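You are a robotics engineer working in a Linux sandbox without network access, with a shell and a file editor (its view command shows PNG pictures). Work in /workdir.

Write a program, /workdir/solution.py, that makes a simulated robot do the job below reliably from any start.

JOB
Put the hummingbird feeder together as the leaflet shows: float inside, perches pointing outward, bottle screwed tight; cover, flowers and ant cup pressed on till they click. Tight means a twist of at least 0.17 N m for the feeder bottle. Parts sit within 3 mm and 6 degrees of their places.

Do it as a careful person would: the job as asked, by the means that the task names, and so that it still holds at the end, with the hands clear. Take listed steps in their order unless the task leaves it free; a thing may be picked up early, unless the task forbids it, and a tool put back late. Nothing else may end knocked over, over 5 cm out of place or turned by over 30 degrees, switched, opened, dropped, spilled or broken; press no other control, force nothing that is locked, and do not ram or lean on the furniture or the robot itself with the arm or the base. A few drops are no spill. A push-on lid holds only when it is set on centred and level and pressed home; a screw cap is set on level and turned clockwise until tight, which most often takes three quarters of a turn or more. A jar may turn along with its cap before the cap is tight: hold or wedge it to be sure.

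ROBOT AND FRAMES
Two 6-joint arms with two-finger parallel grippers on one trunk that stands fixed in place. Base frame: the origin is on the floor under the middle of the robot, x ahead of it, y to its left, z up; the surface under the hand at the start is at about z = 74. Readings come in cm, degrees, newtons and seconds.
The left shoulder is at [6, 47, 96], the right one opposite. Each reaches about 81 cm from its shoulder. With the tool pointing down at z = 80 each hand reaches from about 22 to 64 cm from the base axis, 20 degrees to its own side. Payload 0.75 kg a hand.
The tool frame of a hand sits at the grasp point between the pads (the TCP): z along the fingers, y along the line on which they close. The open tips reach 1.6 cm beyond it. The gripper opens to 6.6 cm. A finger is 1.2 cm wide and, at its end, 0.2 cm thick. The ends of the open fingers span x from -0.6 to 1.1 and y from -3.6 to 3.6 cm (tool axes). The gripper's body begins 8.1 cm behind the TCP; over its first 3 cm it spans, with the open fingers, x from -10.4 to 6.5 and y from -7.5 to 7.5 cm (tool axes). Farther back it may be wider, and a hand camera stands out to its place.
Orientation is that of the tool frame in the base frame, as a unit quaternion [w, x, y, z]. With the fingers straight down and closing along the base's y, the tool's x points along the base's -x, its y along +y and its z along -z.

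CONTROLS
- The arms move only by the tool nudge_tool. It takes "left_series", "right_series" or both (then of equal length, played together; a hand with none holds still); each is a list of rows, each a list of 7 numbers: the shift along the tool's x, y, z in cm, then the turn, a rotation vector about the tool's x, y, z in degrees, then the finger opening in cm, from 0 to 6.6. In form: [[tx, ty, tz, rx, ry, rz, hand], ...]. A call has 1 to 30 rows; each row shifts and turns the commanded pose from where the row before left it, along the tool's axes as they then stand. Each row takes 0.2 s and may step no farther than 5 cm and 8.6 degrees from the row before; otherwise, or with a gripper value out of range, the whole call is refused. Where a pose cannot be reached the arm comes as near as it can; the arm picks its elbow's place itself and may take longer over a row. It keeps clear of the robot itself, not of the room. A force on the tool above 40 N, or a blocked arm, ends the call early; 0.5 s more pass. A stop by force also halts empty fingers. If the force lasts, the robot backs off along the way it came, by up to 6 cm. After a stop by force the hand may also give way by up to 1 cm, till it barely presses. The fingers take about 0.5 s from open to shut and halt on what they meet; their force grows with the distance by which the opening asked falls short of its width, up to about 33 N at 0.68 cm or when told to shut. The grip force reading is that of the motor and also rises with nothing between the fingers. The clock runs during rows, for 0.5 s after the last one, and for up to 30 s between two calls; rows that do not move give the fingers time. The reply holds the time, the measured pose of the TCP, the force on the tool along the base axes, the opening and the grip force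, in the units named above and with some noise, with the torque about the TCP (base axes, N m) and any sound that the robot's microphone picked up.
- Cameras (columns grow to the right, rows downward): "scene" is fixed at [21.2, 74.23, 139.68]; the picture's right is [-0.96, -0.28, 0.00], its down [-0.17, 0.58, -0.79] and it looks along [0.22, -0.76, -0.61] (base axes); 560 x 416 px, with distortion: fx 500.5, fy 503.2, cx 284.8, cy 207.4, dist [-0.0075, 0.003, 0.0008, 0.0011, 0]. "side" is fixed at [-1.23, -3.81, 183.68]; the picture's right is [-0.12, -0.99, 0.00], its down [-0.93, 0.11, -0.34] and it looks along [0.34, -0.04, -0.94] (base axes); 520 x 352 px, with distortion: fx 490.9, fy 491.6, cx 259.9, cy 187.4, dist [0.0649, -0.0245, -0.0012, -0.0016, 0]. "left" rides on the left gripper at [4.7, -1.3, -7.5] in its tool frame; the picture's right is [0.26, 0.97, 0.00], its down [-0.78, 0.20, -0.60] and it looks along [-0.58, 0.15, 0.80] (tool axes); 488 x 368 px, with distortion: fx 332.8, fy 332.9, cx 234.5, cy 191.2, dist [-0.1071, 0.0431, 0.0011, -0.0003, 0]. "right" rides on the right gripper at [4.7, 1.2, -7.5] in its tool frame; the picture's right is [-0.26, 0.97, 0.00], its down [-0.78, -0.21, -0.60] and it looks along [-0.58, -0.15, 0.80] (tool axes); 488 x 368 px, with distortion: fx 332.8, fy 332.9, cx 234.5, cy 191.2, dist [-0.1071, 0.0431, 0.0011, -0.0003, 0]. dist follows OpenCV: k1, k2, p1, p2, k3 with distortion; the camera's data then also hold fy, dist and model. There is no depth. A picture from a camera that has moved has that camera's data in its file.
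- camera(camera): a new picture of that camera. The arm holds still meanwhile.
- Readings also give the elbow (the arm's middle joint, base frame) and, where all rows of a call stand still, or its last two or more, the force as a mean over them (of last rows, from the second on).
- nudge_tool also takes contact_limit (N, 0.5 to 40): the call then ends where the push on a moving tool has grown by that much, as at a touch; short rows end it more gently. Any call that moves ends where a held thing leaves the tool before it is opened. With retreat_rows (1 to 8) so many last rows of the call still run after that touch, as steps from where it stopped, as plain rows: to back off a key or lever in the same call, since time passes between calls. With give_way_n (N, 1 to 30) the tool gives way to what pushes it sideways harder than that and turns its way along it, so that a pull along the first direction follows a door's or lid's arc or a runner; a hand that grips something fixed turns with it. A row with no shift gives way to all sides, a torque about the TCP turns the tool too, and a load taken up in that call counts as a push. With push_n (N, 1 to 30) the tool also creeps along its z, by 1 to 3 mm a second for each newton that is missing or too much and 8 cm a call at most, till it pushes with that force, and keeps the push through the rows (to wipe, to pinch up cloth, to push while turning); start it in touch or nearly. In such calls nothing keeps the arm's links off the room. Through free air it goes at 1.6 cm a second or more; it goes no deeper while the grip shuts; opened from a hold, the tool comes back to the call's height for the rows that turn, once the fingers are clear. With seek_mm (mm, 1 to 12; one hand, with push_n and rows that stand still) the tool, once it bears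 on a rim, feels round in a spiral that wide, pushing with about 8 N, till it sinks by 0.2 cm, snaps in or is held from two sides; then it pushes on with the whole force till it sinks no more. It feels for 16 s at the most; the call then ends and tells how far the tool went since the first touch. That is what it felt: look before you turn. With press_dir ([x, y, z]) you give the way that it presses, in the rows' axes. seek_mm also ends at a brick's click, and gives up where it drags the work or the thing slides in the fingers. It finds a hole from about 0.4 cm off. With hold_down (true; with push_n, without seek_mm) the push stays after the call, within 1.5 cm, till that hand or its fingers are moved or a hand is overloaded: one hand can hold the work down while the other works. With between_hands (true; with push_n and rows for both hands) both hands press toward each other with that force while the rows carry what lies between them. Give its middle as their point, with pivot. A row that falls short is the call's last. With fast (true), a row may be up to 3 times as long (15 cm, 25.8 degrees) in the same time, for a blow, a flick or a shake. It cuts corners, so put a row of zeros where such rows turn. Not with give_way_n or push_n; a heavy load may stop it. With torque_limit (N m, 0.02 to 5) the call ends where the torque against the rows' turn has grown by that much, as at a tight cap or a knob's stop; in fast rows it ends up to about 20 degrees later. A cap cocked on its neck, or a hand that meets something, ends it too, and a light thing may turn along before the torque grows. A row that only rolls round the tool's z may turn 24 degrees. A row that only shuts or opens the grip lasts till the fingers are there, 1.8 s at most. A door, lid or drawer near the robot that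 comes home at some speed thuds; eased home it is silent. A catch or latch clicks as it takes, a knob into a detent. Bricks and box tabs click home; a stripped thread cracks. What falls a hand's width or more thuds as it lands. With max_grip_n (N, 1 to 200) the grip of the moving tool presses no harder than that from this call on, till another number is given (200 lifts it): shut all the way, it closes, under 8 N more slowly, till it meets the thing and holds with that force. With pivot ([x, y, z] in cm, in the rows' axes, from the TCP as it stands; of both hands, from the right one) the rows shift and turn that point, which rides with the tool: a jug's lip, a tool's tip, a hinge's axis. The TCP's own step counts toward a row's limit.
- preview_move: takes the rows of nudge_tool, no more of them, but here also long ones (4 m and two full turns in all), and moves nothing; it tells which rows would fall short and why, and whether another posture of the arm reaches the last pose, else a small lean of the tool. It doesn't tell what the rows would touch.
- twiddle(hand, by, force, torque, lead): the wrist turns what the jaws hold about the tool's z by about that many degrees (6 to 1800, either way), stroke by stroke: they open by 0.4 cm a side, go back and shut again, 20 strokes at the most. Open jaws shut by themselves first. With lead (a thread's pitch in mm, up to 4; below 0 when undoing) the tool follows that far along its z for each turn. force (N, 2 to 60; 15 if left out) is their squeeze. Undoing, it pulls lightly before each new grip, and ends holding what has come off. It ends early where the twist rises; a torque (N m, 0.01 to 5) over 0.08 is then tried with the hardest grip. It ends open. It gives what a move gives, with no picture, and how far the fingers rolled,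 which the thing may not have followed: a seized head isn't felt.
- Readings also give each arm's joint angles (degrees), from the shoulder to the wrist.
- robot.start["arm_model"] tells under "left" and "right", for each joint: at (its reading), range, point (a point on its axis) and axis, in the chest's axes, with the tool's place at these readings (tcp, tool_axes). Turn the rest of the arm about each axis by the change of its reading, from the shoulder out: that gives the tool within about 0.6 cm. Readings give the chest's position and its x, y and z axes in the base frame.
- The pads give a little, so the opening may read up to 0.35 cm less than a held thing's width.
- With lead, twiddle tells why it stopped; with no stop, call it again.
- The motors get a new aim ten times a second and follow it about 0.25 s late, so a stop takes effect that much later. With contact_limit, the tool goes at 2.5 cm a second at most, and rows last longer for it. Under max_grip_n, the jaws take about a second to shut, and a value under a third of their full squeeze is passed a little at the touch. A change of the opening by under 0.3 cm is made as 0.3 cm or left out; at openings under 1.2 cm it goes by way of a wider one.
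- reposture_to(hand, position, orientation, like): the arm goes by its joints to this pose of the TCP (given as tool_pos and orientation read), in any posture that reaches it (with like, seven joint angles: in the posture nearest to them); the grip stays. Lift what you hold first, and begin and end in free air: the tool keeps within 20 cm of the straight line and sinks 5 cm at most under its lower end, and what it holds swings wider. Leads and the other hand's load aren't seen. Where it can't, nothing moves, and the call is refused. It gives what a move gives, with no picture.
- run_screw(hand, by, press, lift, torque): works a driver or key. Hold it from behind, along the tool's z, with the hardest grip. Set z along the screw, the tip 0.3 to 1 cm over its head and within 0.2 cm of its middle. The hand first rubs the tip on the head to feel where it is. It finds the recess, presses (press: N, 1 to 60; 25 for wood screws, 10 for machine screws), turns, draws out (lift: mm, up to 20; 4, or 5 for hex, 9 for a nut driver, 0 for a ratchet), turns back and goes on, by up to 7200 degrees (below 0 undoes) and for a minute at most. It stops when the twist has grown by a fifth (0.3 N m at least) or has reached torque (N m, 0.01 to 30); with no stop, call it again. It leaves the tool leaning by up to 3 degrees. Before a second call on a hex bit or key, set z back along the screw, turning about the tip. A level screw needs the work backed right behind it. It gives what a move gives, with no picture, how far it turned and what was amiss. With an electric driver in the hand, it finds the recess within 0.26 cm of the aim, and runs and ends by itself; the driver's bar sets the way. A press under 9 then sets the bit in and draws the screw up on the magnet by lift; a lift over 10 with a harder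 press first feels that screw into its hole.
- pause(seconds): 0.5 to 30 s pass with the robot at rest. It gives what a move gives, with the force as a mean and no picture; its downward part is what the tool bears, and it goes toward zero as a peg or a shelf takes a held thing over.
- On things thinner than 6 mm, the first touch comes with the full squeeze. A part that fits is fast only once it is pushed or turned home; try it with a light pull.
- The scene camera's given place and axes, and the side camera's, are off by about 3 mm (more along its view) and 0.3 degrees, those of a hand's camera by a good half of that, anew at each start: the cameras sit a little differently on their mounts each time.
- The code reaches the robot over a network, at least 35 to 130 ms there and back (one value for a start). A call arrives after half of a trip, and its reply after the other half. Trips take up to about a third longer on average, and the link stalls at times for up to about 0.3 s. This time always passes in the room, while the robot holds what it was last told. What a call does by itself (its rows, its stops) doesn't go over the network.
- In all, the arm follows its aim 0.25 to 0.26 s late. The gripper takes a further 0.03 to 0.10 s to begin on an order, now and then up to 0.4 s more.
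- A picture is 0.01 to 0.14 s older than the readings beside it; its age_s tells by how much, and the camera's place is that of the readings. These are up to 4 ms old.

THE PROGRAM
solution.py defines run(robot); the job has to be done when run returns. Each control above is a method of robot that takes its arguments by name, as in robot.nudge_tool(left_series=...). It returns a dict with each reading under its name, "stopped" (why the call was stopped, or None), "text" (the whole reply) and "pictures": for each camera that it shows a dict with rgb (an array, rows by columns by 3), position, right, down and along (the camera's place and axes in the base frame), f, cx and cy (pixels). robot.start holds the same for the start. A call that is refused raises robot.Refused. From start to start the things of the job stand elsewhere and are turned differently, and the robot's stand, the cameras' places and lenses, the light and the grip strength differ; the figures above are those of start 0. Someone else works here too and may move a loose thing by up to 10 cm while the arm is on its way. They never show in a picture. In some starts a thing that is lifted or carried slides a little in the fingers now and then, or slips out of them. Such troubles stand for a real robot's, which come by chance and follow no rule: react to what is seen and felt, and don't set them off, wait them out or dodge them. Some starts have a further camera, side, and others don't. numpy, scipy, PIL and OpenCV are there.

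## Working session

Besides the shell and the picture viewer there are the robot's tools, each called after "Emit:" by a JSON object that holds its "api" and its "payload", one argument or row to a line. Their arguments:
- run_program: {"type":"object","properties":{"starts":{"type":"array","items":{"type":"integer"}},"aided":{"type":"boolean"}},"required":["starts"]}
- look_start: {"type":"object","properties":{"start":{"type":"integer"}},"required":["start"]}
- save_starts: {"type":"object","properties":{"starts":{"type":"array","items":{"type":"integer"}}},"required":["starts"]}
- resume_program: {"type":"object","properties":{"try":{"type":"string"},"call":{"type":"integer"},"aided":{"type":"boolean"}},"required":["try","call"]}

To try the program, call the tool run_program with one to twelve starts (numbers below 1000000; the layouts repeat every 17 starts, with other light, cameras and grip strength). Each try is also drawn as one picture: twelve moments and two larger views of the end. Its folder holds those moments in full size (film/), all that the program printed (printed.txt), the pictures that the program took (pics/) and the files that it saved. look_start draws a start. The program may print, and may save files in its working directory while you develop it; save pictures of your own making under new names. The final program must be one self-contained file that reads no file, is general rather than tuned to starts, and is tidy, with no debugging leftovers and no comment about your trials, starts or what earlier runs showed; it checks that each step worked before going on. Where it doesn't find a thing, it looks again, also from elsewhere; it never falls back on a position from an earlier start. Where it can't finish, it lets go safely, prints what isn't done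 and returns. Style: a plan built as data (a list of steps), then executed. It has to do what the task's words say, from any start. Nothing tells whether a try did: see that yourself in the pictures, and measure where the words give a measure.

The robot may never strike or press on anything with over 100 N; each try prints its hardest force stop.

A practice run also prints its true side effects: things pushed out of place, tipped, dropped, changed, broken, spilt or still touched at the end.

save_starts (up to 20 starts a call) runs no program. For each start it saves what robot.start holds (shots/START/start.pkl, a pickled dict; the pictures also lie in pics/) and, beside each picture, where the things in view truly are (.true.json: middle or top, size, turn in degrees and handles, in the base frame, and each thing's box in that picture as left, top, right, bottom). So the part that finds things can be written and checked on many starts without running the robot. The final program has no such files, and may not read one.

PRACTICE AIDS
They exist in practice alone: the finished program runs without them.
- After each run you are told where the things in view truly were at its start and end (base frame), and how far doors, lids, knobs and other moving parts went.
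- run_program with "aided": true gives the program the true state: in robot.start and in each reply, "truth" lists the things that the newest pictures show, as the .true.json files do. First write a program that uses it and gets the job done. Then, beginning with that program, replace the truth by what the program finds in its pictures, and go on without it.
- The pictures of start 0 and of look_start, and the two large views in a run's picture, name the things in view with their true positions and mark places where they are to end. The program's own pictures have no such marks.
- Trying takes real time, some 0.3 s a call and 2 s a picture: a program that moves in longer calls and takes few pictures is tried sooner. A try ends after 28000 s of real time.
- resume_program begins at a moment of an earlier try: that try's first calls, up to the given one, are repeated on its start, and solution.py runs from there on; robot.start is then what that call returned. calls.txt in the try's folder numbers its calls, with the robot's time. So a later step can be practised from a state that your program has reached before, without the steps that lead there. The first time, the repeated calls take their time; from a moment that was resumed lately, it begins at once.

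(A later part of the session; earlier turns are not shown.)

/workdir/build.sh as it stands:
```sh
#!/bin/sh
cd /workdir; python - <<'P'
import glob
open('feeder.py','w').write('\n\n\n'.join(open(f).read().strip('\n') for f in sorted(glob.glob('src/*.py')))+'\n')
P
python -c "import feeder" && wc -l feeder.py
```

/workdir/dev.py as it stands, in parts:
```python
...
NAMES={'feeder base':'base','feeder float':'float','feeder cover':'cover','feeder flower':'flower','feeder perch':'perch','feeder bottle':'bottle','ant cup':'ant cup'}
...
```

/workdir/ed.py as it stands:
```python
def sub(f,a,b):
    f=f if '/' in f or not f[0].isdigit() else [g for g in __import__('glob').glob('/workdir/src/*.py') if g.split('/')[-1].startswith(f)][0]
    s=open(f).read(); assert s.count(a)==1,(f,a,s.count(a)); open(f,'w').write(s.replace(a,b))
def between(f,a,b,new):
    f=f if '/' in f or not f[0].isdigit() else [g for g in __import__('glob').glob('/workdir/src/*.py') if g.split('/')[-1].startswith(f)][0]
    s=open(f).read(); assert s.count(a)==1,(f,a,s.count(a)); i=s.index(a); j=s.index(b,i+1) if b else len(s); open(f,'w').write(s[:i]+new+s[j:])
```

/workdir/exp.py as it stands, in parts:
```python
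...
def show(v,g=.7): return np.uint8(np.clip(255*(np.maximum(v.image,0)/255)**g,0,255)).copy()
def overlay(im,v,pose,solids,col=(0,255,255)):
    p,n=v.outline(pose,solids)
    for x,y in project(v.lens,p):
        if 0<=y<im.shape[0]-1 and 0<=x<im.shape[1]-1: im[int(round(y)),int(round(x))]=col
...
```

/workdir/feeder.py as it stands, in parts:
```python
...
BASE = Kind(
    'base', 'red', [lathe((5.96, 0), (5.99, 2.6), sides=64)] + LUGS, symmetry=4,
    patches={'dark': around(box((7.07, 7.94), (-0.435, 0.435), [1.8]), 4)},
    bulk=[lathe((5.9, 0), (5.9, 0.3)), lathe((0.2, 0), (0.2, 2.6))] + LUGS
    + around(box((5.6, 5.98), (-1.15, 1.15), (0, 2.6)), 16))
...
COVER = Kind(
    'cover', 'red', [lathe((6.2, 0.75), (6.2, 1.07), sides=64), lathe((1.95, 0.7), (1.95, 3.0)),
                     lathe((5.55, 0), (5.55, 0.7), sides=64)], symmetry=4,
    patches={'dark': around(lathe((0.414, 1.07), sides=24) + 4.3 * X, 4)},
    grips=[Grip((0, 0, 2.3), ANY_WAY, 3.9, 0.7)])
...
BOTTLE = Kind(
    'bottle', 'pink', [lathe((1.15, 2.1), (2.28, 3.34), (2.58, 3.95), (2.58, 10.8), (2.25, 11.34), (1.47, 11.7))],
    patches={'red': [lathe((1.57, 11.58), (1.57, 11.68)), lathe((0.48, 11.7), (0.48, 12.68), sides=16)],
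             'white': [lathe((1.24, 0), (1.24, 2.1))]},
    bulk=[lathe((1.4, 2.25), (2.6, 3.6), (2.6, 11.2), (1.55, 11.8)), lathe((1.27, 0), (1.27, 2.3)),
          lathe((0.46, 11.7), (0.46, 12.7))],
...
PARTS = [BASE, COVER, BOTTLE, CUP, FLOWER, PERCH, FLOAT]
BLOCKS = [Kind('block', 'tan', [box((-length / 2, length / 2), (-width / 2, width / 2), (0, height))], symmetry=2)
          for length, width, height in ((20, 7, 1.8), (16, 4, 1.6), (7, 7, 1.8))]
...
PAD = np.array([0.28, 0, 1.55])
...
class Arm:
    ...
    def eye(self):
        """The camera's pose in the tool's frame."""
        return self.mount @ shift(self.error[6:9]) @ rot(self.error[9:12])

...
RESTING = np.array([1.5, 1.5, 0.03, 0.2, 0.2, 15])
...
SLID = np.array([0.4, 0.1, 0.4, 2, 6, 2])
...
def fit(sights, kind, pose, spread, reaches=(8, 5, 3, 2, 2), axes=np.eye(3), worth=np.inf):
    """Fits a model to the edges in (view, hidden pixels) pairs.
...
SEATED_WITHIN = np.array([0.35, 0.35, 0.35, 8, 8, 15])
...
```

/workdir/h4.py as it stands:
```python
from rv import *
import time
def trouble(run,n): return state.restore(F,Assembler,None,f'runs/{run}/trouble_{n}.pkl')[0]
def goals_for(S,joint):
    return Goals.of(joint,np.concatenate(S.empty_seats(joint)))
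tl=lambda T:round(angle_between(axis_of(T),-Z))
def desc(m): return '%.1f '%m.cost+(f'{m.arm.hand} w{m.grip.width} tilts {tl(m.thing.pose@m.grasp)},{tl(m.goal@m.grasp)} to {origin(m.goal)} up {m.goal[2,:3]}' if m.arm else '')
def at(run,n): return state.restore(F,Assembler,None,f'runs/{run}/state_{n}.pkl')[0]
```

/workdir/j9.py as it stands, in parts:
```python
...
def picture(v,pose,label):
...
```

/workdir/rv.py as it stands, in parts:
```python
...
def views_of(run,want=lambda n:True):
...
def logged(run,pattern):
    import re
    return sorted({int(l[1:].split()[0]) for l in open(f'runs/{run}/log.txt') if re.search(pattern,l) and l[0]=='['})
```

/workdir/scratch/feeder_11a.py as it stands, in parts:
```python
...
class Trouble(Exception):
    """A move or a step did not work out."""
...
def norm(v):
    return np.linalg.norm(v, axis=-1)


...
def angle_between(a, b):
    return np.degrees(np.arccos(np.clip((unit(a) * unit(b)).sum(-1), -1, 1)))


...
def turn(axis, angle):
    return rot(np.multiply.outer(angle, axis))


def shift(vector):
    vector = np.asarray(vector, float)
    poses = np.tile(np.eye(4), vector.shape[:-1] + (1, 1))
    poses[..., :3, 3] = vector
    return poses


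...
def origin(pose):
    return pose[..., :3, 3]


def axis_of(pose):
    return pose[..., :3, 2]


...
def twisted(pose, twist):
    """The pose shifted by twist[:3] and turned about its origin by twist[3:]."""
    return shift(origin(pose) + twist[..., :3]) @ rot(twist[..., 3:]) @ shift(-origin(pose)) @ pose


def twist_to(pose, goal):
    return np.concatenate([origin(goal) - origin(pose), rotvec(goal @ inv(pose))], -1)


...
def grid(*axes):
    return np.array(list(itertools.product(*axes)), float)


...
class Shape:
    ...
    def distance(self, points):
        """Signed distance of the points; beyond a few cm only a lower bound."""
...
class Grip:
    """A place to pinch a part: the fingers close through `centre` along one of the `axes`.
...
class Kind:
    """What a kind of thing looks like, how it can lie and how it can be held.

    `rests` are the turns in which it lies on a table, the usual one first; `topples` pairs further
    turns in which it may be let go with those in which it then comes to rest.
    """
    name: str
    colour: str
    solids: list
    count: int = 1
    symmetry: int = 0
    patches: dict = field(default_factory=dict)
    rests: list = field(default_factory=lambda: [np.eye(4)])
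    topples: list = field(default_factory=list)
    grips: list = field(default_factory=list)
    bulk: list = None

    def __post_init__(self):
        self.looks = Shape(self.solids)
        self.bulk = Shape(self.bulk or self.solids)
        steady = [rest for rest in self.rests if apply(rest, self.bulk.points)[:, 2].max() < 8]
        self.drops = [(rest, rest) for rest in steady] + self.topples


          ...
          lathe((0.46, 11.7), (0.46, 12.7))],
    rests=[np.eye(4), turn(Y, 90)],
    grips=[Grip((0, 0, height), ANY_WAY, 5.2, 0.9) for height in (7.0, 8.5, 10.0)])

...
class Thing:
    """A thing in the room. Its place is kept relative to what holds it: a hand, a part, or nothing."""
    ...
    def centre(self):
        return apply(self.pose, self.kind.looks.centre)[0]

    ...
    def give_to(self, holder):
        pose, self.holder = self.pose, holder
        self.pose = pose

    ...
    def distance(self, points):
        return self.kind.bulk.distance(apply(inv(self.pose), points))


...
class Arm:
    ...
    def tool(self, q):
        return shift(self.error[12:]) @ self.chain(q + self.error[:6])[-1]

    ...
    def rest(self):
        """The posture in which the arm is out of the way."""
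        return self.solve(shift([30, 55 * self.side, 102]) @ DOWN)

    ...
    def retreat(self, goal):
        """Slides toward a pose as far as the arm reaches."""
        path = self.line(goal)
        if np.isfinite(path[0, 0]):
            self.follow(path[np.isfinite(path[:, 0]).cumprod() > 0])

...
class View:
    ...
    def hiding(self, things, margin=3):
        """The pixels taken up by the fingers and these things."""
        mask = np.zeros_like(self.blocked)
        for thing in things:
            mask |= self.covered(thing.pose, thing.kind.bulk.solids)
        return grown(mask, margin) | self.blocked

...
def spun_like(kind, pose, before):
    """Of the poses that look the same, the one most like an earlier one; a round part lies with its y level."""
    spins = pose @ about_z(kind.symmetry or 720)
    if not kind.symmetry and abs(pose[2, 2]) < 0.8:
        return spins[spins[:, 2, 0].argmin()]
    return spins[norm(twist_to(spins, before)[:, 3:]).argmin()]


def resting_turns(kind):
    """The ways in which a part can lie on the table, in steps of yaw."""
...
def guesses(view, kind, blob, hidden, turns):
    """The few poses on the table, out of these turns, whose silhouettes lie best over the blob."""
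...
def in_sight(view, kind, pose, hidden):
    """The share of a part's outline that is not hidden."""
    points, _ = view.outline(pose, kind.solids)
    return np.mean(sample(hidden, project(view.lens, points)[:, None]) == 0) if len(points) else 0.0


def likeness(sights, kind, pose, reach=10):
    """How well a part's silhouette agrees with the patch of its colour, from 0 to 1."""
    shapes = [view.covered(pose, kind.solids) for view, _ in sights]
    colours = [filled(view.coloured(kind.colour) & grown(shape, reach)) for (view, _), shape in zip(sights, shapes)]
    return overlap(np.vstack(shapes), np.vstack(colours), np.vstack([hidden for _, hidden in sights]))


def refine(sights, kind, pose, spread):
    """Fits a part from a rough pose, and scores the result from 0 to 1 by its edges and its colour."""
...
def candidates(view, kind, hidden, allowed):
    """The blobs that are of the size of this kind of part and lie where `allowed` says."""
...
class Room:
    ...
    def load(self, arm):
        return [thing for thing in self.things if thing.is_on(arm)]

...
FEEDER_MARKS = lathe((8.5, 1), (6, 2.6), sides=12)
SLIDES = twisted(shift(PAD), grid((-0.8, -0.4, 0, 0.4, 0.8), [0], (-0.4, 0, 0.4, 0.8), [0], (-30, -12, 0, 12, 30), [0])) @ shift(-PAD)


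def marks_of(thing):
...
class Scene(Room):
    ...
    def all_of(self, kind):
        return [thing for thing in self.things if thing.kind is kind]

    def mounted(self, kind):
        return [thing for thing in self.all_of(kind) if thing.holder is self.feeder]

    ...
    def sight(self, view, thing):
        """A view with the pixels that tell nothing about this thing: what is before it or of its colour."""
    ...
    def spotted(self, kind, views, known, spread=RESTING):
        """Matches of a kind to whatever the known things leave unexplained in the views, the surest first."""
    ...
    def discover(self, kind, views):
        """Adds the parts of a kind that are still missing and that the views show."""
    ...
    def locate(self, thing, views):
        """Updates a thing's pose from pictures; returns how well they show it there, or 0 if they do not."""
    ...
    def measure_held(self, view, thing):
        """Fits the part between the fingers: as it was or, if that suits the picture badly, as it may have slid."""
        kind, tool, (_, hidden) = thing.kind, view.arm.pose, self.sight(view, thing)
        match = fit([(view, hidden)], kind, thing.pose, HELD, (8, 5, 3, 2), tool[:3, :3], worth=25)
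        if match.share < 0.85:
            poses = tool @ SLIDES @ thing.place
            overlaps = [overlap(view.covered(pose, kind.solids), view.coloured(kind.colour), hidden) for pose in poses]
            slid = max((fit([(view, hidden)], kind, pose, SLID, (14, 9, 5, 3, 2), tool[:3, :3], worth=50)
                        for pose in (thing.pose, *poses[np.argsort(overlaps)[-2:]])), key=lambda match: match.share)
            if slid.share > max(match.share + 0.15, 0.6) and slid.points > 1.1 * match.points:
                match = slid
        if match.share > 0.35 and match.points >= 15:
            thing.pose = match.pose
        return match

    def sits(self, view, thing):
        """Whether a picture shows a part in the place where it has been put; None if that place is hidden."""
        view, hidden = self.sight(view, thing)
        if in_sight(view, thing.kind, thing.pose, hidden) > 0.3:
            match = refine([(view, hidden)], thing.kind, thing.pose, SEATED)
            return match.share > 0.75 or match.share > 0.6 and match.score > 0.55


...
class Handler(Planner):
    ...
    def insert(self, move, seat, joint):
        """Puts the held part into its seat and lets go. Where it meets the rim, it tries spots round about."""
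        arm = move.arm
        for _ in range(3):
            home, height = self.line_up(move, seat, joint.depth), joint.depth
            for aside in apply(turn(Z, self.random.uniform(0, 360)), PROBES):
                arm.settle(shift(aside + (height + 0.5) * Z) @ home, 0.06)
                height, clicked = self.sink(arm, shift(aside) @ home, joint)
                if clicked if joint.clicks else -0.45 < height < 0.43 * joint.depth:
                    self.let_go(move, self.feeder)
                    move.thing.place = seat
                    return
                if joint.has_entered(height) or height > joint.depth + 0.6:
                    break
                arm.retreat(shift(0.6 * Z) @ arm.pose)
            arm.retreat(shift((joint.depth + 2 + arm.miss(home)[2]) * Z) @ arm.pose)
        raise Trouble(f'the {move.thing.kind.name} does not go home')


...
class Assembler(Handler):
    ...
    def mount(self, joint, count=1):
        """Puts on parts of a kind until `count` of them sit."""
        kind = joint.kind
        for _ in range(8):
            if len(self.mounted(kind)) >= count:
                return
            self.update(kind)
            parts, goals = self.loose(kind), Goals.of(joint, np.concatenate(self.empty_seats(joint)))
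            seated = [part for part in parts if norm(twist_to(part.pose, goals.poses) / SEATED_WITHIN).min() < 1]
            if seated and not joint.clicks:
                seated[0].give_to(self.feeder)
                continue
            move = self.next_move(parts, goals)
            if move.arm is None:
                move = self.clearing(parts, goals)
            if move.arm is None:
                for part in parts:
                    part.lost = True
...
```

```bash
cd /workdir && cat j10.py | head -30; cat rv.py | head -50; python - <<'E'
from ed import *
sub('60',"""SLIDES = twisted(shift(PAD), grid((-0.8, -0.4, 0, 0.4, 0.8), [0], (-0.4, 0, 0.4, 0.8), [0], (-30, -12, 0, 12, 30), [0])) @ shift(-PAD)
""","""SLIDES = twisted(shift(PAD), grid((-0.8, -0.4, 0, 0.4, 0.8), [0], (-0.4, 0, 0.4, 0.8), [0], (-30, -12, 0, 12, 30), [0])) @ shift(-PAD)
LONG_SLIDES = shift(grid((-1, 0, 1), [0], (0, 0.7, 1.4)))
""")
sub('60',"""            slid = max((fit([(view, hidden)], kind, pose, SLID, (14, 9, 5, 3, 2), tool[:3, :3], worth=50)
                        for pose in (thing.pose, *poses[np.argsort(overlaps)[-2:]])), key=lambda match: match.share)
            if slid.share > max(match.share + 0.15, 0.6) and slid.points > 1.1 * match.points:
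""","""            starts = (*poses[np.argsort(overlaps)[-2:]], *tool @ LONG_SLIDES @ thing.place)
            slid = max((fit([(view, hidden)], kind, pose, SLID, (14, 9, 5, 3, 2), tool[:3, :3], worth=50) for pose in starts),
                       key=lambda slid: slid.share * (slid.points > 1.1 * match.points))
            if slid.share > max(match.share + 0.15, 0.6 * kind.clarity) and slid.points > 1.1 * match.points:
""")
sub('10',"""    `rests` are the turns in which it lies on a table, the usual one first; `topples` pairs further
    turns in which it may be let go with those in which it then comes to rest.
""","""    `rests` are the turns in which it lies on a table, the usual one first; `topples` pairs further
    turns in which it may be let go with those in which it then comes to rest.
    `clarity` is less than 1 for a thing that is seen through, so that its outline shows only in part.
""")
sub('10',"""    bulk: list = None

    def __post_init__""","""    bulk: list = None
    clarity: float = 1.0

    def __post_init__""")
sub('10',"""    rests=[np.eye(4), turn(Y, 90)],
    grips=[Grip((0, 0, height)""","""    rests=[np.eye(4), turn(Y, 90)], clarity=0.7,
    grips=[Grip((0, 0, height)""")
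sub('80',"""        if in_sight(view, thing.kind, thing.pose, hidden) > 0.3:
            if share < 0.25 and likeness([(view, hidden)], thing.kind, thing.pose) < 0.8:
                raise Trouble(f'the {thing.kind.name} has turned in the fingers')
""","""        if share < 0.3 and in_sight(view, thing.kind, thing.pose, hidden) > 0.3:
            raise Trouble(f'the {thing.kind.name} has turned in the fingers')
""")
sub('80',"""                    break
                arm.retreat(shift(0.6 * Z) @ arm.pose)
""","""                    break
                excess = max(height - joint.depth - 0.1, 0)
                home, height = shift(excess * Z) @ home, height - excess
                arm.retreat(shift(0.6 * Z) @ arm.pose)
""")
sub('80','''Where it meets the rim, it tries spots round about."""''','''Where it meets the rim, it tries spots round about.

        A rim that is met too early shows that the part hangs lower than was thought.
        """''')
sub('90',"""            seated = [part for part in parts if norm(twist_to(part.pose, goals.poses) / SEATED_WITHIN).min() < 1]
""","""            seated = [part for part in parts if norm(twist_to(part.pose, goals.poses) / SEATED_WITHIN).min() < kind.clarity ** -2]
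""")
E
./build.sh; python j11.py 2; cat scratch/dry_d.txt | cut -c1-260
```

```text
from h4 import *
run='036_start132'; V,S=views_of(run,lambda n:n==509); v=V[509]; tool=v.arm.pose
t=[t for t in {c[0]:c for c in load(run)}[509][3]['truth'] if t['name']=='feeder bottle'][0]; print(t['centre'],t['tilt'],origin(tool))
S=trouble(run,511); P=S.move.thing.place; print(P[:3,2:].T, apply(tool@P,np.array([0,0,6.35])))
G=inv(grasps(BOTTLE)[0]); W=tool@G; c=norm(apply(W,np.array([0,0,6.35]))[:,0]-t['centre'])+abs(angle_between(axis_of(W),Z)-t['tilt'])/8
for i in np.argsort(c)[:30:4]: print(c[i].round(2),G[i][:3,2:].T.ravel())
"""views of a run made with exp.full: views_of(run, calls) -> Views with the run's calibration"""
from data import *
import state
def views_of(run,want=lambda n:True):
    ns=sorted(int(f.split('_')[-1][:-4]) for f in glob.glob(f'runs/{run}/state_*.pkl')); S,_=state.restore(F,Assembler,None,f'runs/{run}/state_{[n for n in ns if n>0][0]}.pkl')
    arms={a.hand:a for a in S.arms}; files=sorted(f for f in glob.glob(f'runs/{run}/pics/*.png') if not os.path.basename(f).startswith('000')); i=0; out={}
    files.sort(key=lambda f:int(os.path.basename(f).split('_')[0]))
    for n,name,k,q,tag in load(run):
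        if name=='camera':
            h=k['camera']; f=files[i]; i+=1
            if want(n):
                import copy; a=copy.copy(arms[h]); v=View(a,dict(q['pictures'][h],rgb=cv2.imread(f)[...,::-1])); v.n=n; out[n]=v
        elif 'left_tool_pos' in q:
            for a in arms.values(): a.read(q)
    return out,S
def logged(run,pattern):
    import re
    return sorted({int(l[1:].split()[0]) for l in open(f'runs/{run}/log.txt') if re.search(pattern,l) and l[0]=='['})
2155 feeder.py
share at the true pose [0.38 0.47 0.5  0.54 0.62 0.71]
still 90 neck aside [0.01 0.04] along [0.   0.01] bad 3 their shares [0.72 0.72 0.64]
slid 90 neck aside [0.04 0.45] along [0.01 0.05] bad 12 their shares [0.71 0.71 0.69 0.67 0.62 0.6  0.57 0.57 0.51 0.49 0.48 0.2 ]
593 0.59 [ 0.42 -0.07  0.65  0.44  0.27 -0.24]
597 0.58 [-0.09 -0.01  1.25  0.22 -2.63  0.02]
600 0.62 [-0.08 -0.02  1.22  0.06 -2.34 -0.06]
702 0.68 [ 0.22  0.01  1.41  0.07 -2.    0.17]
033_start45 base 39,2 floL0/0 covL7/7 floR0/0 floL0/0 floL0/0 floL7/7 [-11 R 8/7 ->50,-46] perR28/10 perR28/10 perR23/15 botR53/38> perR38/10> perR23/15 botR45/45 screw44 antR0/0 51s
030_start31 base 38,4 floL0/0 covL0/0 floL0/0 floL0/0 floL0/0 floL0/0 perR28/10 perR33/5 perR2/2> perL23/15 perR2/20> perL23/15 botR15/15 screw53 antR15/15 39s
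030_start34 base 46,-6 floR45/33> floR0/0 covL30/30 [-9 L 30/30 ->40,23] floL0/0 floL0/0 floL0/0 floL0/0 [-23 L 30/30 ->44,-8] perR23/15 perR23/15 perR18/20 perL8/8> perR23/15 botR0/0 screw55 antR0/0 48s
030_start35 base 44,11 floL0/0 covL0/0 floL0/0 floL0/0 floL0/0 floL0/0 [-17 L 0/0 ->32,7] perL28/10 perL8/8> perL28/10 perR17/17> perL28/10 perR3/25> perL23/15 botR45/45 screw48 antR15/15 40s
030_start36 base 39,5 floL0/0 covL0/0 [-11 L 0/0 ->32,-0] floL0/0 floL0/0 floL0/0 floL0/0 perR28/10 perR2/2> perR28/10 perR2/2> perR28/10 perR7/7> perR28/10 botR45/45 screw53 antR0/0 34s
030_start37 base 28,12 floL7/7 covL7/7 floL0/0 floL0/0 floL0/0 floL0/0 [-42 L 0/0 ->32,10] perR33/5 perR3/25> perL28/10 perR8/30> perL28/10 perR26/26> perL23/15 botR15/15 screw46 antR15/15 42s
030_start39 base 53,8 floL15/15 covL15/15 [-19 L 15/15 ->54,55] floL7/8 floL0/0 floL8/8 floL0/0 perL23/15 perR2/2> perL28/10 perR2/2> perL28/10 perR38/42> perL28/10 botR45/45> botL38/53 screw49 antR0/0> antL0/0 51s
```

```bash
cd /workdir && cat > j14.py <<'E'
from j9 import *
class Sc(Scene):
    def __init__(s): s.things=[]; s.feeder=None
S=Sc(); ims=[]
for run,n,v,P,first in D:
    if '148' in run and n>590: continue
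    tool=v.arm.pose; ref=fit([(v,v.blocked)],BOTTLE,tool@P,HELD,(8,5,3,2),tool[:3,:3],worth=25)
    th=Thing(BOTTLE,ref.pose); th.give_to(v.arm); S.things=[th]; r=S.measure_held(v,th); e=norm(origin(th.pose)-origin(ref.pose))
    if e>.3:
        print(run,n,first,'%.2f %.2f'%(ref.share,r.share),twist_to(inv(tool)@ref.pose,th.place))
        ims.append(np.vstack([picture(v,ref.pose,'%s %d before'%(run,n)),picture(v,th.pose,'after')]))
cv2.imwrite('view/a.png',np.hstack(ims[:4])[...,::-1])
E
python j14.py
```

```text
036_start132 516 False 0.39 0.72 [-0.56  0.04  0.58 -0.02 -4.65  0.27]
037_start144 658 True 0.54 0.72 [-0.54 -0.15  0.68  0.8  -6.6  -0.73]
037_start144 663 False 0.50 0.64 [-0.64 -0.09  0.8   0.42 -7.93 -0.63]
```

View /workdir/view/a.png

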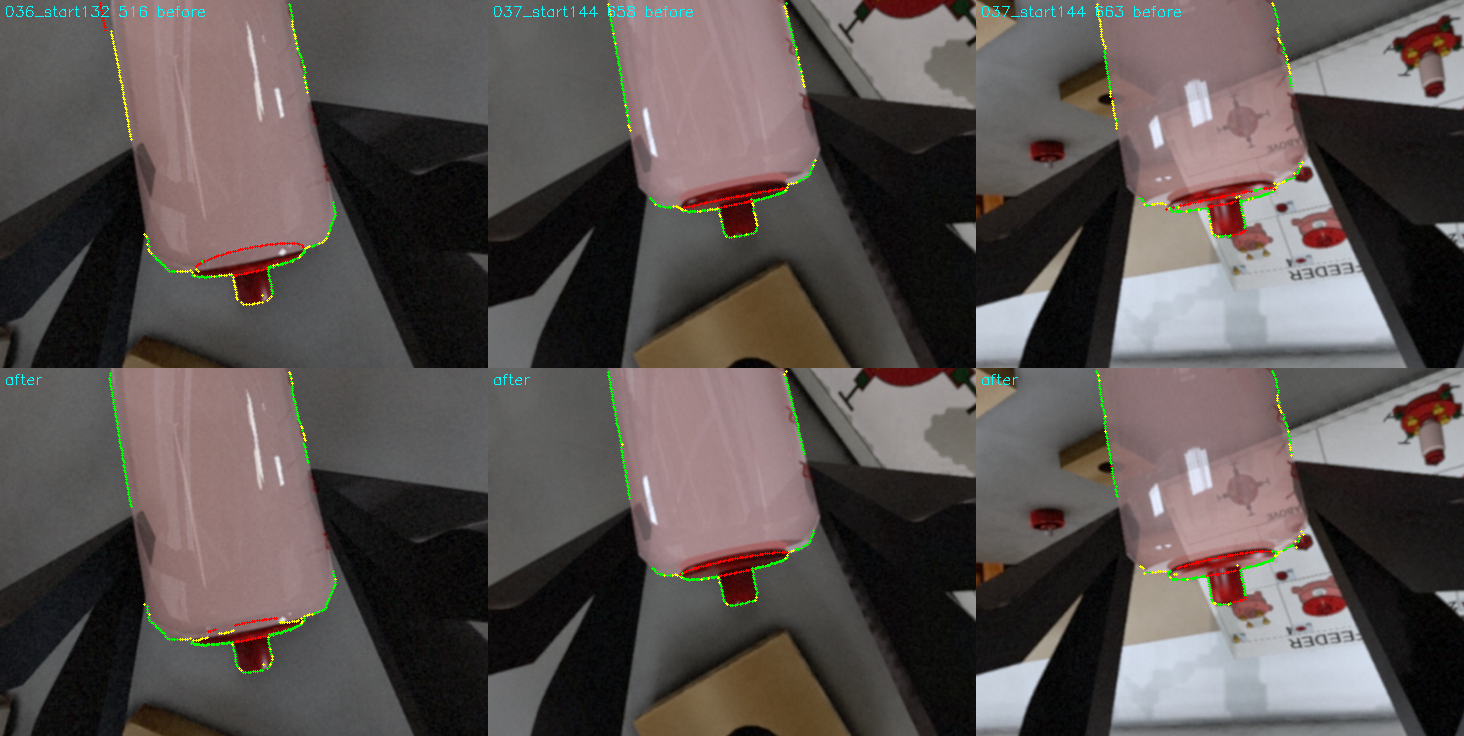

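```bash
cd /workdir && cat > j15.py <<'E'
from j9 import *
class Sc(Scene):
    def __init__(s): s.things=[]; s.feeder=None
S=Sc()
for run,n,v,P,first in D:
    if (run,n) not in (('036_start132',516),('037_start144',658),('037_start144',663)): continue
    t=[t for t in {c[0]:c for c in load(run)}[n][3]['truth'] if t['name']=='feeder bottle'][0]
    tool=v.arm.pose; ref=fit([(v,v.blocked)],BOTTLE,tool@P,HELD,(8,5,3,2),tool[:3,:3],worth=25)
    th=Thing(BOTTLE,ref.pose); th.give_to(v.arm); S.things=[th]; r=S.measure_held(v,th)
    print(run,n,'true tilt',t['tilt'],'before',angle_between(axis_of(ref.pose),Z),'after',angle_between(axis_of(th.pose),Z))
E
python j15.py; cat > j16.py <<'E'
"""bottle on the table (sweep) and in the seat, with the present code"""
from h4 import *
for d in sorted(glob.glob('runs/037_start*')):
    run=d[5:]; ns=logged(run,'sits bottle'); calls={c[0]:c for c in load(run)}
    cams=[c[0] for c in load(run) if c[1]=='camera'][:16]
    V,S=views_of(run,lambda n:n in ns or n in cams); b=S.all_of(BOTTLE)[0]; old=b.pose
    S.things=[t for t in S.things if t.kind in (BASE,COVER)]; S.discover(BOTTLE,[V[n] for n in cams]); nb=S.all_of(BOTTLE)
    out='sweep '+(str(twist_to(old,spun_like(BOTTLE,nb[0].pose,old)).round(1))+' lost %d'%nb[0].lost if nb else 'NOT FOUND')
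    st=sorted(int(f.split('_')[-1][:-4]) for f in glob.glob(f'runs/{run}/state_*.pkl'))
    for n in ns:
        later=[s for s in st if s>=n]
        if not later or n not in V: continue
        S2=at(run,later[0])
        if S2.mounted(BOTTLE):
            v=V[n]; th=S2.mounted(BOTTLE)[0]; _,h=S2.sight(v,th); m=refine([(v,h)],BOTTLE,th.pose,SEATED)
            out+=' | %d sits %s %.2f %.2f'%(n,S2.sits(v,th),m.share,m.score)
    print(run,out,flush=True)
E
python j16.py; grep -h "sits bottle" runs/037*/log.txt | cut -c1-110
```

```text
036_start132 516 true tilt 85 before 90.10948825680003 after 85.46201129217904
037_start144 658 true tilt 90 before 96.86932019798716 after 90.26217441897158
037_start144 663 true tilt 2 before 8.852652252000102 after 0.9550150671522338
037_start141 sweep [ 0.   0.   0.   0.1  0.  -0.2] lost 0 | 574 sits True 0.79 0.73
037_start142 sweep [-0.  0.  0. -0. -0. -0.] lost 0 | 531 sits True 0.87 0.91
037_start143 sweep [-0.  0.  0.  0.  0.  0.] lost 0 | 703 sits True 0.87 0.82 | 705 sits True 0.83 0.79
037_start144 sweep [-0.   0.   0.  -0.1  0.   0.3] lost 0 | 686 sits True 0.90 0.93
037_start145 sweep [-0.1 -0.   0.  -0.2 -0.1 -0.2] lost 0 | 551 sits True 0.92 0.95
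037_start146 sweep [-0.  -0.   0.   0.1 -0.1 -0. ] lost 0 | 475 sits True 0.95 0.96
037_start147 sweep [-0.   0.   0.  -0.   0.1  0.2] lost 0 | 869 sits True 0.99 0.98
037_start148 sweep [-0.  0.  0. -0. -0.  0.] lost 0
037_start149 sweep [ 12.8   6.8   0.    0.1   0.  180. ] lost 0 | 535 sits True 0.94 0.93
037_start150 sweep [-0.   0.1  0.   0.  -0.2  0. ] lost 0 | 643 sits True 0.88 0.80
037_start151 sweep [-0. -0. -0. -0. -0. -0.] lost 0 | 561 sits True 0.77 0.81
037_start152 sweep [ 0.   0.1  0.  -0.1  0.1  0.1] lost 0 | 564 sits True 0.94 0.94
[574 t=806 cpu=76] sits bottle True [ 0.  0.  0.  0. -0. -0.] share 0.79 pts 109 ERR [ 0.3  0.1 -0. ] tilt 0/0
[531 t=666 cpu=55] sits bottle True [ 0.  0.  0. -0.  0. -0.] share 0.92 pts 127 ERR [ 0.8 -0.3  0.1] tilt 0/0
[703 t=898 cpu=78] sits bottle False [ 0.  0.  0. -0.  0. -0.] share 0.58 pts 83 ERR [-0.3  0.   0.1] tilt 0/0
[705 t=900 cpu=78] sits bottle True [ 0.  0.  0. -0. -0. -0.] share 0.82 pts 143 ERR [-0.2  0.2  0.1] tilt 0/0
[686 t=891 cpu=65] sits bottle True [ 0.  0.  0.  0. -0. -0.] share 0.88 pts 120 ERR [-0.3 -0.1  0.1] tilt 0/0
[551 t=722 cpu=63] sits bottle True [0. 0. 0. 0. 0. 0.] share 0.89 pts 116 ERR [-0.2  0.3  0.1] tilt 0/0
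[475 t=632 cpu=53] sits bottle True [ 0.  0.  0.  0. -0.  0.] share 0.94 pts 94 ERR [-0.1  0.3  0. ] tilt 0/0
[869 t=1068 cpu=95] sits bottle True [ 0.  0.  0.  0. -0.  0.] share 0.93 pts 135 ERR [-0.6  0.2  0.1] tilt 0/
[535 t=730 cpu=73] sits bottle True [ 0.  0.  0. -0. -0.  0.] share 0.88 pts 100 ERR [-0.4  0.2  0.1] tilt 0/0
[643 t=830 cpu=74] sits bottle True [ 0.  0.  0.  0. -0.  0.] share 0.80 pts 118 ERR [ 0.1 -0.2  0. ] tilt 0/0
[561 t=775 cpu=78] sits bottle True [ 0.  0.  0. -0. -0.  0.] share 0.77 pts 102 ERR [-0.2 -0.2  0.1] tilt 0/0
[564 t=728 cpu=66] sits bottle True [ 0.  0.  0. -0. -0. -0.] share 0.94 pts 119 ERR [0.4 0.3 0. ] tilt 0/0
```

```bash
cd /workdir && cat > j17.py <<'E'
from h4 import *
from exp import show,overlay
run='037_start149'; cams=[c[0] for c in load(run) if c[1]=='camera'][:16]
V,S=views_of(run,lambda n:n in cams); old=S.all_of(BOTTLE)[0].pose; S.things=[t for t in S.things if t.kind in (BASE,COVER)]; ims=[]
print('old',origin(old),axis_of(old))
for n in cams:
    v=V[n]; hidden=v.hiding(S.things+[S.leaflet],5)
    for blob in candidates(v,BOTTLE,hidden,S.on_table_top):
        for g in guesses(v,BOTTLE,blob,hidden,resting_turns(BOTTLE)):
            m=refine([(v,hidden)],BOTTLE,g,RESTING)
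            if m.score>.5:
                print(n,origin(m.pose),axis_of(m.pose),'%.2f %.2f %d sight %.2f'%(m.score,m.share,m.points,in_sight(v,BOTTLE,m.pose,hidden)))
                im=show(v)
                for sol in [BOTTLE.solids]+list(BOTTLE.patches.values()): overlay(im,v,m.pose,sol)
                cv2.putText(im,'%d %.2f'%(n,m.score),(4,16),0,.5,(0,255,255)); ims.append(im)
ims=(ims+[ims[0]*0]*6)[:6]
cv2.imwrite('view/a.png',np.vstack([np.hstack(ims[i:i+3]) for i in (0,3)])[...,::-1])
E
python j17.py; grep -h "bottle" runs/037_start149/log.txt | head -8 | cut -c1-200
```

```text
old [40.39 -7.46 76.61] [ 0.88  0.47 -0.  ]
10 [40.42 -7.47 76.6 ] [0.88 0.47 0.  ] 0.95 0.94 34 sight 0.36
10 [53.29 -0.62 76.6 ] [-0.88 -0.47  0.  ] 0.84 0.72 33 sight 0.37
10 [53.   -0.74 76.6 ] [-0.88 -0.48  0.  ] 0.88 0.80 33 sight 0.38
12 [53.22 -0.61 76.61] [-0.88 -0.47  0.  ] 0.97 0.97 66 sight 0.64
12 [40.35 -7.43 76.61] [0.88 0.47 0.  ] 0.94 0.91 70 sight 0.61
12 [40.36 -7.45 76.61] [0.88 0.47 0.  ] 0.94 0.91 69 sight 0.61
28 [53.2  -0.57 76.6 ] [-0.88 -0.48  0.  ] 0.73 0.56 50 sight 0.65
28 [40.43 -7.43 76.6 ] [ 0.88  0.47 -0.  ] 0.83 0.80 78 sight 0.64
28 [41.27 -6.95 76.61] [0.88 0.47 0.  ] 0.69 0.56 50 sight 0.59
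30 [52.99 -0.69 76.61] [-0.88 -0.48  0.  ] 0.71 0.50 68 sight 0.79
30 [40.37 -7.51 76.61] [0.88 0.47 0.  ] 0.85 0.78 101 sight 0.79
30 [40.37 -7.5  76.61] [0.88 0.47 0.  ] 0.85 0.77 100 sight 0.79
32 [40.23 -7.54 76.6 ] [ 0.88  0.47 -0.  ] 0.90 0.84 26 sight 0.55
32 [53.34 -0.57 76.6 ] [-0.88 -0.47  0.  ] 0.98 1.00 27 sight 0.53
32 [53.34 -0.63 76.6 ] [-0.88 -0.47  0.  ] 0.99 1.00 26 sight 0.53
[479 t=645 cpu=57] STEP 13 stand the feeder where the bottle can be screwed in
[479 t=645 cpu=60] STEP 14 set the bottle into the neck
[479 t=645 cpu=64] MOVE next_move 12.9 bottle right w 5.2 tilts 7 8 from [46.48 -4.23 76.6 ] up [-1.  0. -0.] to [ 46.02 -37.28  76.6 ] RELAY
[482 t=664 cpu=65] locate bottle 0.7590547243072069 [-0.06  0.08  0.37 -0.66  0.78 -0.47] score 0.76 share 0.59 pts 199 ERR [-0.4  0.2  0.3] tilt 91/90
[485 t=667 cpu=65] locate bottle 0.7518522954445983 [-0.03  0.02  0.07 -0.27  0.47 -0.4 ] score 0.75 share 0.55 pts 357 ERR [-0.4  0.2  0.3] tilt 92/90
[491 t=673 cpu=65] measure_held bottle 0.52/169 [ 0.05 -0.06 -0.04  0.2  -0.4   0.27]  ERR [-0.4  0.2  0.2] tilt 91/90
[493 t=677 cpu=66] measure_held bottle 0.44/143 [-0.01 -0.01 -0.04  0.4   0.03 -0.16]  ERR [-0.5  0.1  0.3] tilt 90/88
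[499 t=684 cpu=66] locate bottle 0.7812401083460792 [ 0.52  0.23  0.23 -0.81  0.22  0.41] score 0.78 share 0.65 pts 174 ERR [-0.4  0.2  0.1] tilt 91/90
```

View /workdir/view/a.png

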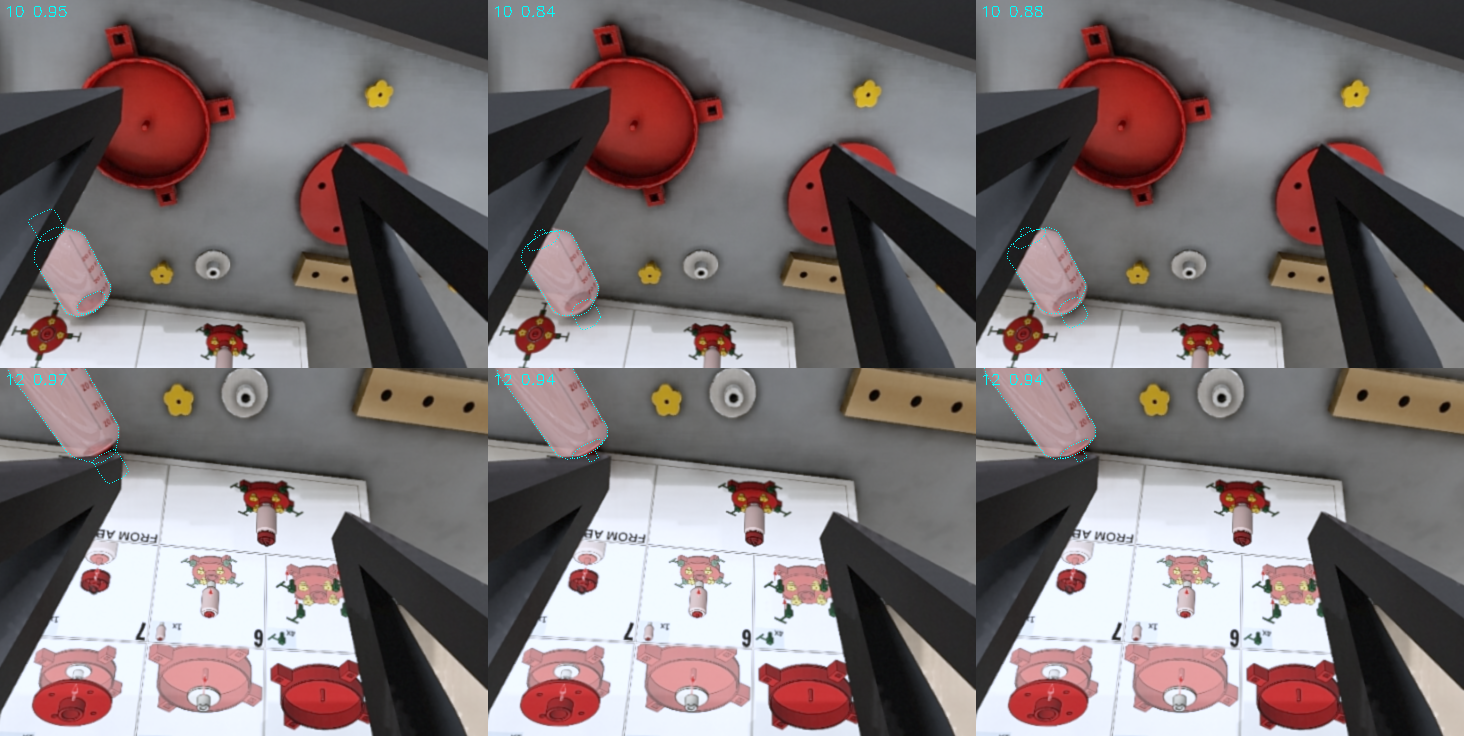

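```bash
cd /workdir && python - <<'E'
from ed import *
between('60',"    def discover(self, kind, views):","    # the first look round",'''    def discover(self, kind, views):
        """Adds the parts of a kind that are still missing; of rival fits to a part, that which suits all views best."""
        matches = [match for match in self.spotted(kind, views, self.things) if match.score > 0.45]
        for match in matches:
            thing = Thing(kind, match.pose)
            apart = all(other.distance(thing.centre[None]) > 0.4 * kind.looks.radius
                        for other in self.things if other.kind not in BLOCKS)
            if apart and len(self.all_of(kind)) < kind.count:
                sights = [(view, view.blocked) for view in views if in_sight(view, kind, match.pose, view.blocked) > 0]
                rivals = [rival.pose for rival in matches if norm(Thing(kind, rival.pose).centre - thing.centre) < 1.5]
                thing.pose = max(rivals, key=lambda pose: fit(sights, kind, pose, RESTING, (3, 2)).share)
                thing.lost = match.score < 0.65 or thing.lies_oddly
                self.things.append(thing)

''')
E
./build.sh; cat > j18.py <<'E'
"""discovery on the sweep pictures against what the run had and the truth"""
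from h4 import *
from dev import NAMES
for d in sorted(glob.glob(sys.argv[1])):
    run=d[5:]; L=load(run); cams=[c[0] for c in L if c[1]=='camera'][:16]
    V,S=views_of(run,lambda n:n in cams); old=[t for t in S.things if t.kind in PARTS[1:]]; t0=time.time()
    S.things=[t for t in S.things if t.kind is BASE]; out=[]
    for kind in PARTS[1:]: S.discover(kind,[V[n] for n in cams])
    for o in old:
        t=min(S.all_of(o.kind),key=lambda t:norm(t.centre-o.centre),default=None)
        if t is None: out.append('no '+o.kind.name); continue
        tw=twist_to(o.pose,spun_like(o.kind,t.pose,o.pose))
        if norm(tw[:3])>.4 or norm(tw[3:])>10: out.append('%s %s up %s -> %s'%(o.kind.name,tw.round(1),o.pose[2,:3],t.pose[2,:3]))
    print(run,'%.0fs'%(time.time()-t0),out,flush=True)
E
python j18.py 'runs/03[67]_start*'
```

```text
2159 feeder.py
036_start122 5s []
036_start124 6s []
036_start131 6s []
036_start132 4s ['ant cup [ -1.9  -0.1   2.9   8.3 140.8  -2.2] up [-0.  0.  1.] -> [-0.63  0.   -0.78]']
036_start133 4s []
036_start134 5s ['flower [ -0.8   0.2  -2.5  97.4 151.4  -0. ] up [ 0.  0. -1.] -> [-0. -0.  1.]', 'perch [ -7.3   5.1   0.   -0.   -0.  -94. ] up [-0.61  0.    0.79] -> [-0.61  0.    0.79]']
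036_start135 4s []
036_start136 5s ['bottle [-0.5 -0.   0.   0.   0.  -0.1] up [ 0. -0.  1.] -> [0. 0. 1.]', 'flower [ -0.6  -0.   -2.5 154.4  92.5  -0. ] up [ 0.  0. -1.] -> [-0.  0.  1.]', 'flower [  0.8   0.5   2.5 -55.1 171.3  -0. ] up [-0. -0.  1.] -> [-0. -0. -1.]', 'float [ -0.5  -0.4  -0.    0.    0.  152.5] up [-0.73  0.   -0.68] -> [-0.73  0.   -0.68]']
036_start137 3s []
036_start138 4s ['ant cup [ -1.4   0.2   2.9  11.5 140.5  -1.7] up [ 0. -0.  1.] -> [-0.63 -0.   -0.78]']
036_start139 4s []
036_start140 5s []
037_start141 6s []
037_start142 5s []
037_start143 5s []
037_start144 5s ['flower [ 1.  -1.   0.   0.  -0.  -1.2] up [ 0.  0. -1.] -> [-0.  0. -1.]']
037_start145 4s []
037_start146 5s []
037_start147 4s []
037_start148 6s ['ant cup [ 0.2  0.5 -0.   0.   0.   0.1] up [ 0. -0.  1.] -> [0. 0. 1.]']
037_start149 4s []
037_start150 4s ['flower [  0.6   0.5   2.5 -97.1 151.5  -0. ] up [-0. -0.  1.] -> [-0. -0. -1.]']
037_start151 4s ['perch [ -7.3   5.2  -0.   -0.    0.  -93.4] up [-0.61  0.    0.79] -> [-0.61  0.    0.79]']
037_start152 3s ['bottle [ 0.5  0.3 -0.  -0.   0.  -2.4] up [-1.  0. -0.] -> [-1.  0.  0.]']
```

```bash
cd /workdir && cat > j19.py <<'E'
"""does the look before a pick correct a bottle that is thought to lie end for end?"""
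from h4 import *
FLIP=shift(13*Z)@turn(Y,180)
for d in sorted(glob.glob('runs/03[567]_start*')):
    run=d[5:]; ns=logged(run,r'locate bottle'); g=logged(run,r'STEP 14')
    if len(ns)<2 or not g: continue
    ns=[n for n in ns if n>g[0]][:2]; V,_=views_of(run,lambda n:n in ns); S=at(run,g[0]); b=S.all_of(BOTTLE)[0]
    if abs(b.pose[2,2])>.5 or len(V)<2: continue
    S.locate(b,[V[ns[0]]]); good=b.pose; b.pose=good@FLIP; out=[]
    for k in (1,2):
        s=S.locate(b,[V[n] for n in ns[:k]]); out.append('%.2f %s'%(s,'ok' if axis_of(b.pose)@axis_of(good)>0 else 'FLIPPED'))
    print(run,out,flush=True)
E
python j19.py; cat scratch/dry_d.txt | cut -c1-250 | tail -10
```

```text
035_start117 ['0.82 ok', '0.83 ok']
035_start118 ['0.84 ok', '0.85 ok']
035_start120 ['0.87 ok', '0.85 ok']
035_start121 ['0.85 ok', '0.85 ok']
035_start125 ['0.85 ok', '0.87 ok']
035_start126 ['0.87 ok', '0.86 ok']
035_start127 ['0.82 ok', '0.85 ok']
035_start130 ['0.84 ok', '0.82 ok']
036_start131 ['0.86 ok', '0.86 ok']
036_start132 ['0.75 ok', '0.79 ok']
036_start134 ['0.81 ok', '0.82 ok']
036_start135 ['0.84 ok', '0.87 ok']
036_start137 ['0.85 ok', '0.85 ok']
036_start138 ['0.80 ok', '0.81 ok']
037_start142 ['0.87 ok', '0.81 ok']
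037_start143 ['0.90 ok', '0.89 ok']
037_start144 ['0.82 ok', '0.84 ok']
037_start146 ['0.81 ok', '0.81 ok']
037_start147 ['0.85 ok', '0.85 ok']
037_start148 ['0.84 ok', '0.83 ok']
037_start149 ['0.75 ok', '0.79 ok']
037_start151 ['0.80 ok', '0.80 ok']
037_start152 ['0.84 ok', '0.83 ok']
030_start36 base 39,5 floL0/0 covL0/0 [-11 L 0/0 ->32,-0] floL0/0 floL0/0 floL0/0 floL0/0 perR28/10 perR2/2> perR28/10 perR2/2> perR28/10 perR7/7> perR28/10 botR45/45 screw53 antR0/0 34s
030_start37 base 28,12 floL7/7 covL7/7 floL0/0 floL0/0 floL0/0 floL0/0 [-42 L 0/0 ->32,10] perR33/5 perR3/25> perL28/10 perR8/30> perL28/10 perR26/26> perL23/15 botR15/15 screw46 antR15/15 42s
030_start39 base 53,8 floL15/15 covL15/15 [-19 L 15/15 ->54,55] floL7/8 floL0/0 floL8/8 floL0/0 perL23/15 perR2/2> perL28/10 perR2/2> perL28/10 perR38/42> perL28/10 botR45/45> botL38/53 screw49 antR0/0> antL0/0 51s
030_start41 base 46,9 floL0/0 covL0/0 floL0/0 floL0/0 floL7/8 floL7/8 [-12 R 38/37 ->54,-44] perR28/10 perR28/10 perL2/2> perR23/15 perL35/30> perR28/10 botR38/53 screw48 antR0/0 37s
030_start42 base 41,2 floL0/0 covL0/0 [-13 L 0/0 ->35,2] floL0/0 floL0/0 floL0/0 floL37/45> floL45/23 perR23/15 perR28/10 perL15/15> perL28/10 perR30/38> perR40/36> perR28/10 botR45/45 screw54 antR8/7 40s
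030_start46 base 50,1 floL22/22 covL22/22 [-24 L 22/23 ->39,8] floL7/8 floL0/0 floL0/0 floL0/0 perL23/15 perR38/0 perR2/2> perL28/10 perR52/30> perL28/10 botR40/52 screw51 antR21/30> antL23/23> antL0/0 33s
033_start32 base 40,10 floL0/0 covL0/0 [-6 L 0/0 ->33,1] floL0/0 floL0/0 floL0/0 floL0/0 perR33/5 perL2/2> perL23/15 perR12/12> perR28/10 perR17/17> perR43/44> perL33/5 botL45/45 screw53 antR0/0 34s
033_start33 base 30,14 floL7/7 covL7/7 floL0/0 floL0/0 floL0/0 floL8/7 [-56 R 23/22 ->48,-37] perR33/5 perR28/10 perR12/12> perR28/10 perL43/44> perR23/15 botR0/0> botR45/45 screw43 antR0/0 36s
033_start38 base 44,-4 floL22/22 covL15/15 [-13 R 7/8 ->38,3] floL0/0 floL0/0 floL0/0 floL7/8 [-39 L 8/8 ->37,-3] perR18/20 perR28/10 perL2/2> perR28/10 perR2/2> perR28/10 botR0/0 screw54 antR0/0 49s
033_start40 base 36,-3 floL7/7 covL7/7 floL0/0 floL23/22 floL7/7 floL7/7 perR23/15 perR2/2> perR28/10 perR12/12> perR28/10 perR7/7> perR28/10 botR37/52 screw54 antR15/15> antR0/0 31s
```

```bash
cd /workdir && python - <<'E'
from ed import *
between('60',"    def discover(self, kind, views):","    # the first look round",'''    def discover(self, kind, views):
        """Adds the parts of a kind that are still missing and that the views show."""
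        for match in self.spotted(kind, views, self.things):
            thing = Thing(kind, match.pose)
            apart = all(other.distance(thing.centre[None]) > 0.4 * kind.looks.radius
                        for other in self.things if other.kind not in BLOCKS)
            if match.score > 0.45 and apart and len(self.all_of(kind)) < kind.count:
                thing.lost = match.score < 0.65 or thing.lies_oddly
                self.things.append(thing)

''')
E
./build.sh; python j18.py 'runs/03[67]_start*'; cat scratch/dry_d.txt | cut -c1-250 | tail -3; grep -c . scratch/dry_d.txt; grep '!!!\|TIGHT' scratch/dry_d.txt
```

```text
2155 feeder.py
036_start122 4s []
036_start124 5s []
036_start131 5s []
036_start132 4s ['bottle [  12.8    6.8    0.    -0.1   -0.  -179.8] up [-1. -0. -0.] -> [-1. -0.  0.]', 'ant cup [ -1.9  -0.1   2.9   8.3 140.8  -2.2] up [-0.  0.  1.] -> [-0.63  0.   -0.78]']
036_start133 4s []
036_start134 4s ['flower [ -0.8   0.2  -2.5  97.4 151.4  -0. ] up [ 0.  0. -1.] -> [-0. -0.  1.]', 'perch [ -7.3   5.1   0.   -0.   -0.  -94. ] up [-0.61  0.    0.79] -> [-0.61  0.    0.79]']
036_start135 4s []
036_start136 5s ['bottle [-0.5 -0.   0.   0.   0.  -0.1] up [ 0. -0.  1.] -> [0. 0. 1.]', 'flower [ -0.6  -0.   -2.5 154.4  92.5  -0. ] up [ 0.  0. -1.] -> [-0.  0.  1.]', 'flower [  0.8   0.5   2.5 -55.1 171.3  -0. ] up [-0. -0.  1.] -> [-0. -0. -1.]', 'float [ -0.5  -0.4  -0.    0.    0.  152.5] up [-0.73  0.   -0.68] -> [-0.73  0.   -0.68]']
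036_start137 3s []
036_start138 4s ['ant cup [ -1.4   0.2   2.9  11.5 140.5  -1.7] up [ 0. -0.  1.] -> [-0.63 -0.   -0.78]']
036_start139 4s []
036_start140 5s []
037_start141 7s ['float [ -0.4  -1.1   1.8  -4.2 132.8  -4.6] up [-0.  0.  1.] -> [-0.73  0.   -0.68]']
037_start142 5s []
037_start143 5s []
037_start144 6s ['flower [ 1.  -1.   0.   0.  -0.  -1.2] up [ 0.  0. -1.] -> [-0.  0. -1.]']
037_start145 4s ['float [  -0.9   -0.2    1.8   34.2 -176.7    0. ] up [ 0. -0.  1.] -> [ 0. -0. -1.]']
037_start146 5s []
037_start147 4s []
037_start148 6s []
037_start149 4s ['bottle [ 12.8   6.8   0.    0.1   0.  180. ] up [-1.  0. -0.] -> [-1. -0.  0.]']
037_start150 4s ['flower [  0.6   0.5   2.5 -97.1 151.5  -0. ] up [-0. -0.  1.] -> [-0. -0. -1.]']
037_start151 4s ['perch [ -7.3   5.2  -0.   -0.    0.  -93.4] up [-0.61  0.    0.79] -> [-0.61  0.    0.79]']
037_start152 3s []
033_start43 base 40,20 floL0/0 covL0/0 floL0/0 floL0/0 floL0/0 floL30/30 perL28/10 perL38/0 perR38/42> perL23/15 perR30/38> perR40/36> perL33/5 botL7/7 screw43 antR7/7> antL0/0 43s
033_start44 base 44,-4 floL22/23 covL15/15 [-13 R 7/7 ->41,-7] floR23/22 floL15/15 floL30/30 floL38/38 perR28/10 perR23/15 perR38/0 perR12/12> perR28/10 botR45/45 screw53 antR38/21> antR0/0 29s
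033_start47 base 30,1 floL0/0 covL0/0 floL7/7 floL0/0 floL0/0 floL38/45> floL38/30 [-37 R 0/0 ->48,-48] perR28/10 perR38/0 perR33/5 perR15/15> perR28/10 botR7/8> botR38/53 screw42 antR12/12> antR51/45> antR0/0 !!! no way out (press the ant cup on) 61
17
033_start47 base 30,1 floL0/0 covL0/0 floL7/7 floL0/0 floL0/0 floL38/45> floL38/30 [-37 R 0/0 ->48,-48] perR28/10 perR38/0 perR33/5 perR15/15> perR28/10 botR7/8> botR38/53 screw42 antR12/12> antR51/45> antR0/0 !!! no way out (press the ant cup on) 61s
```

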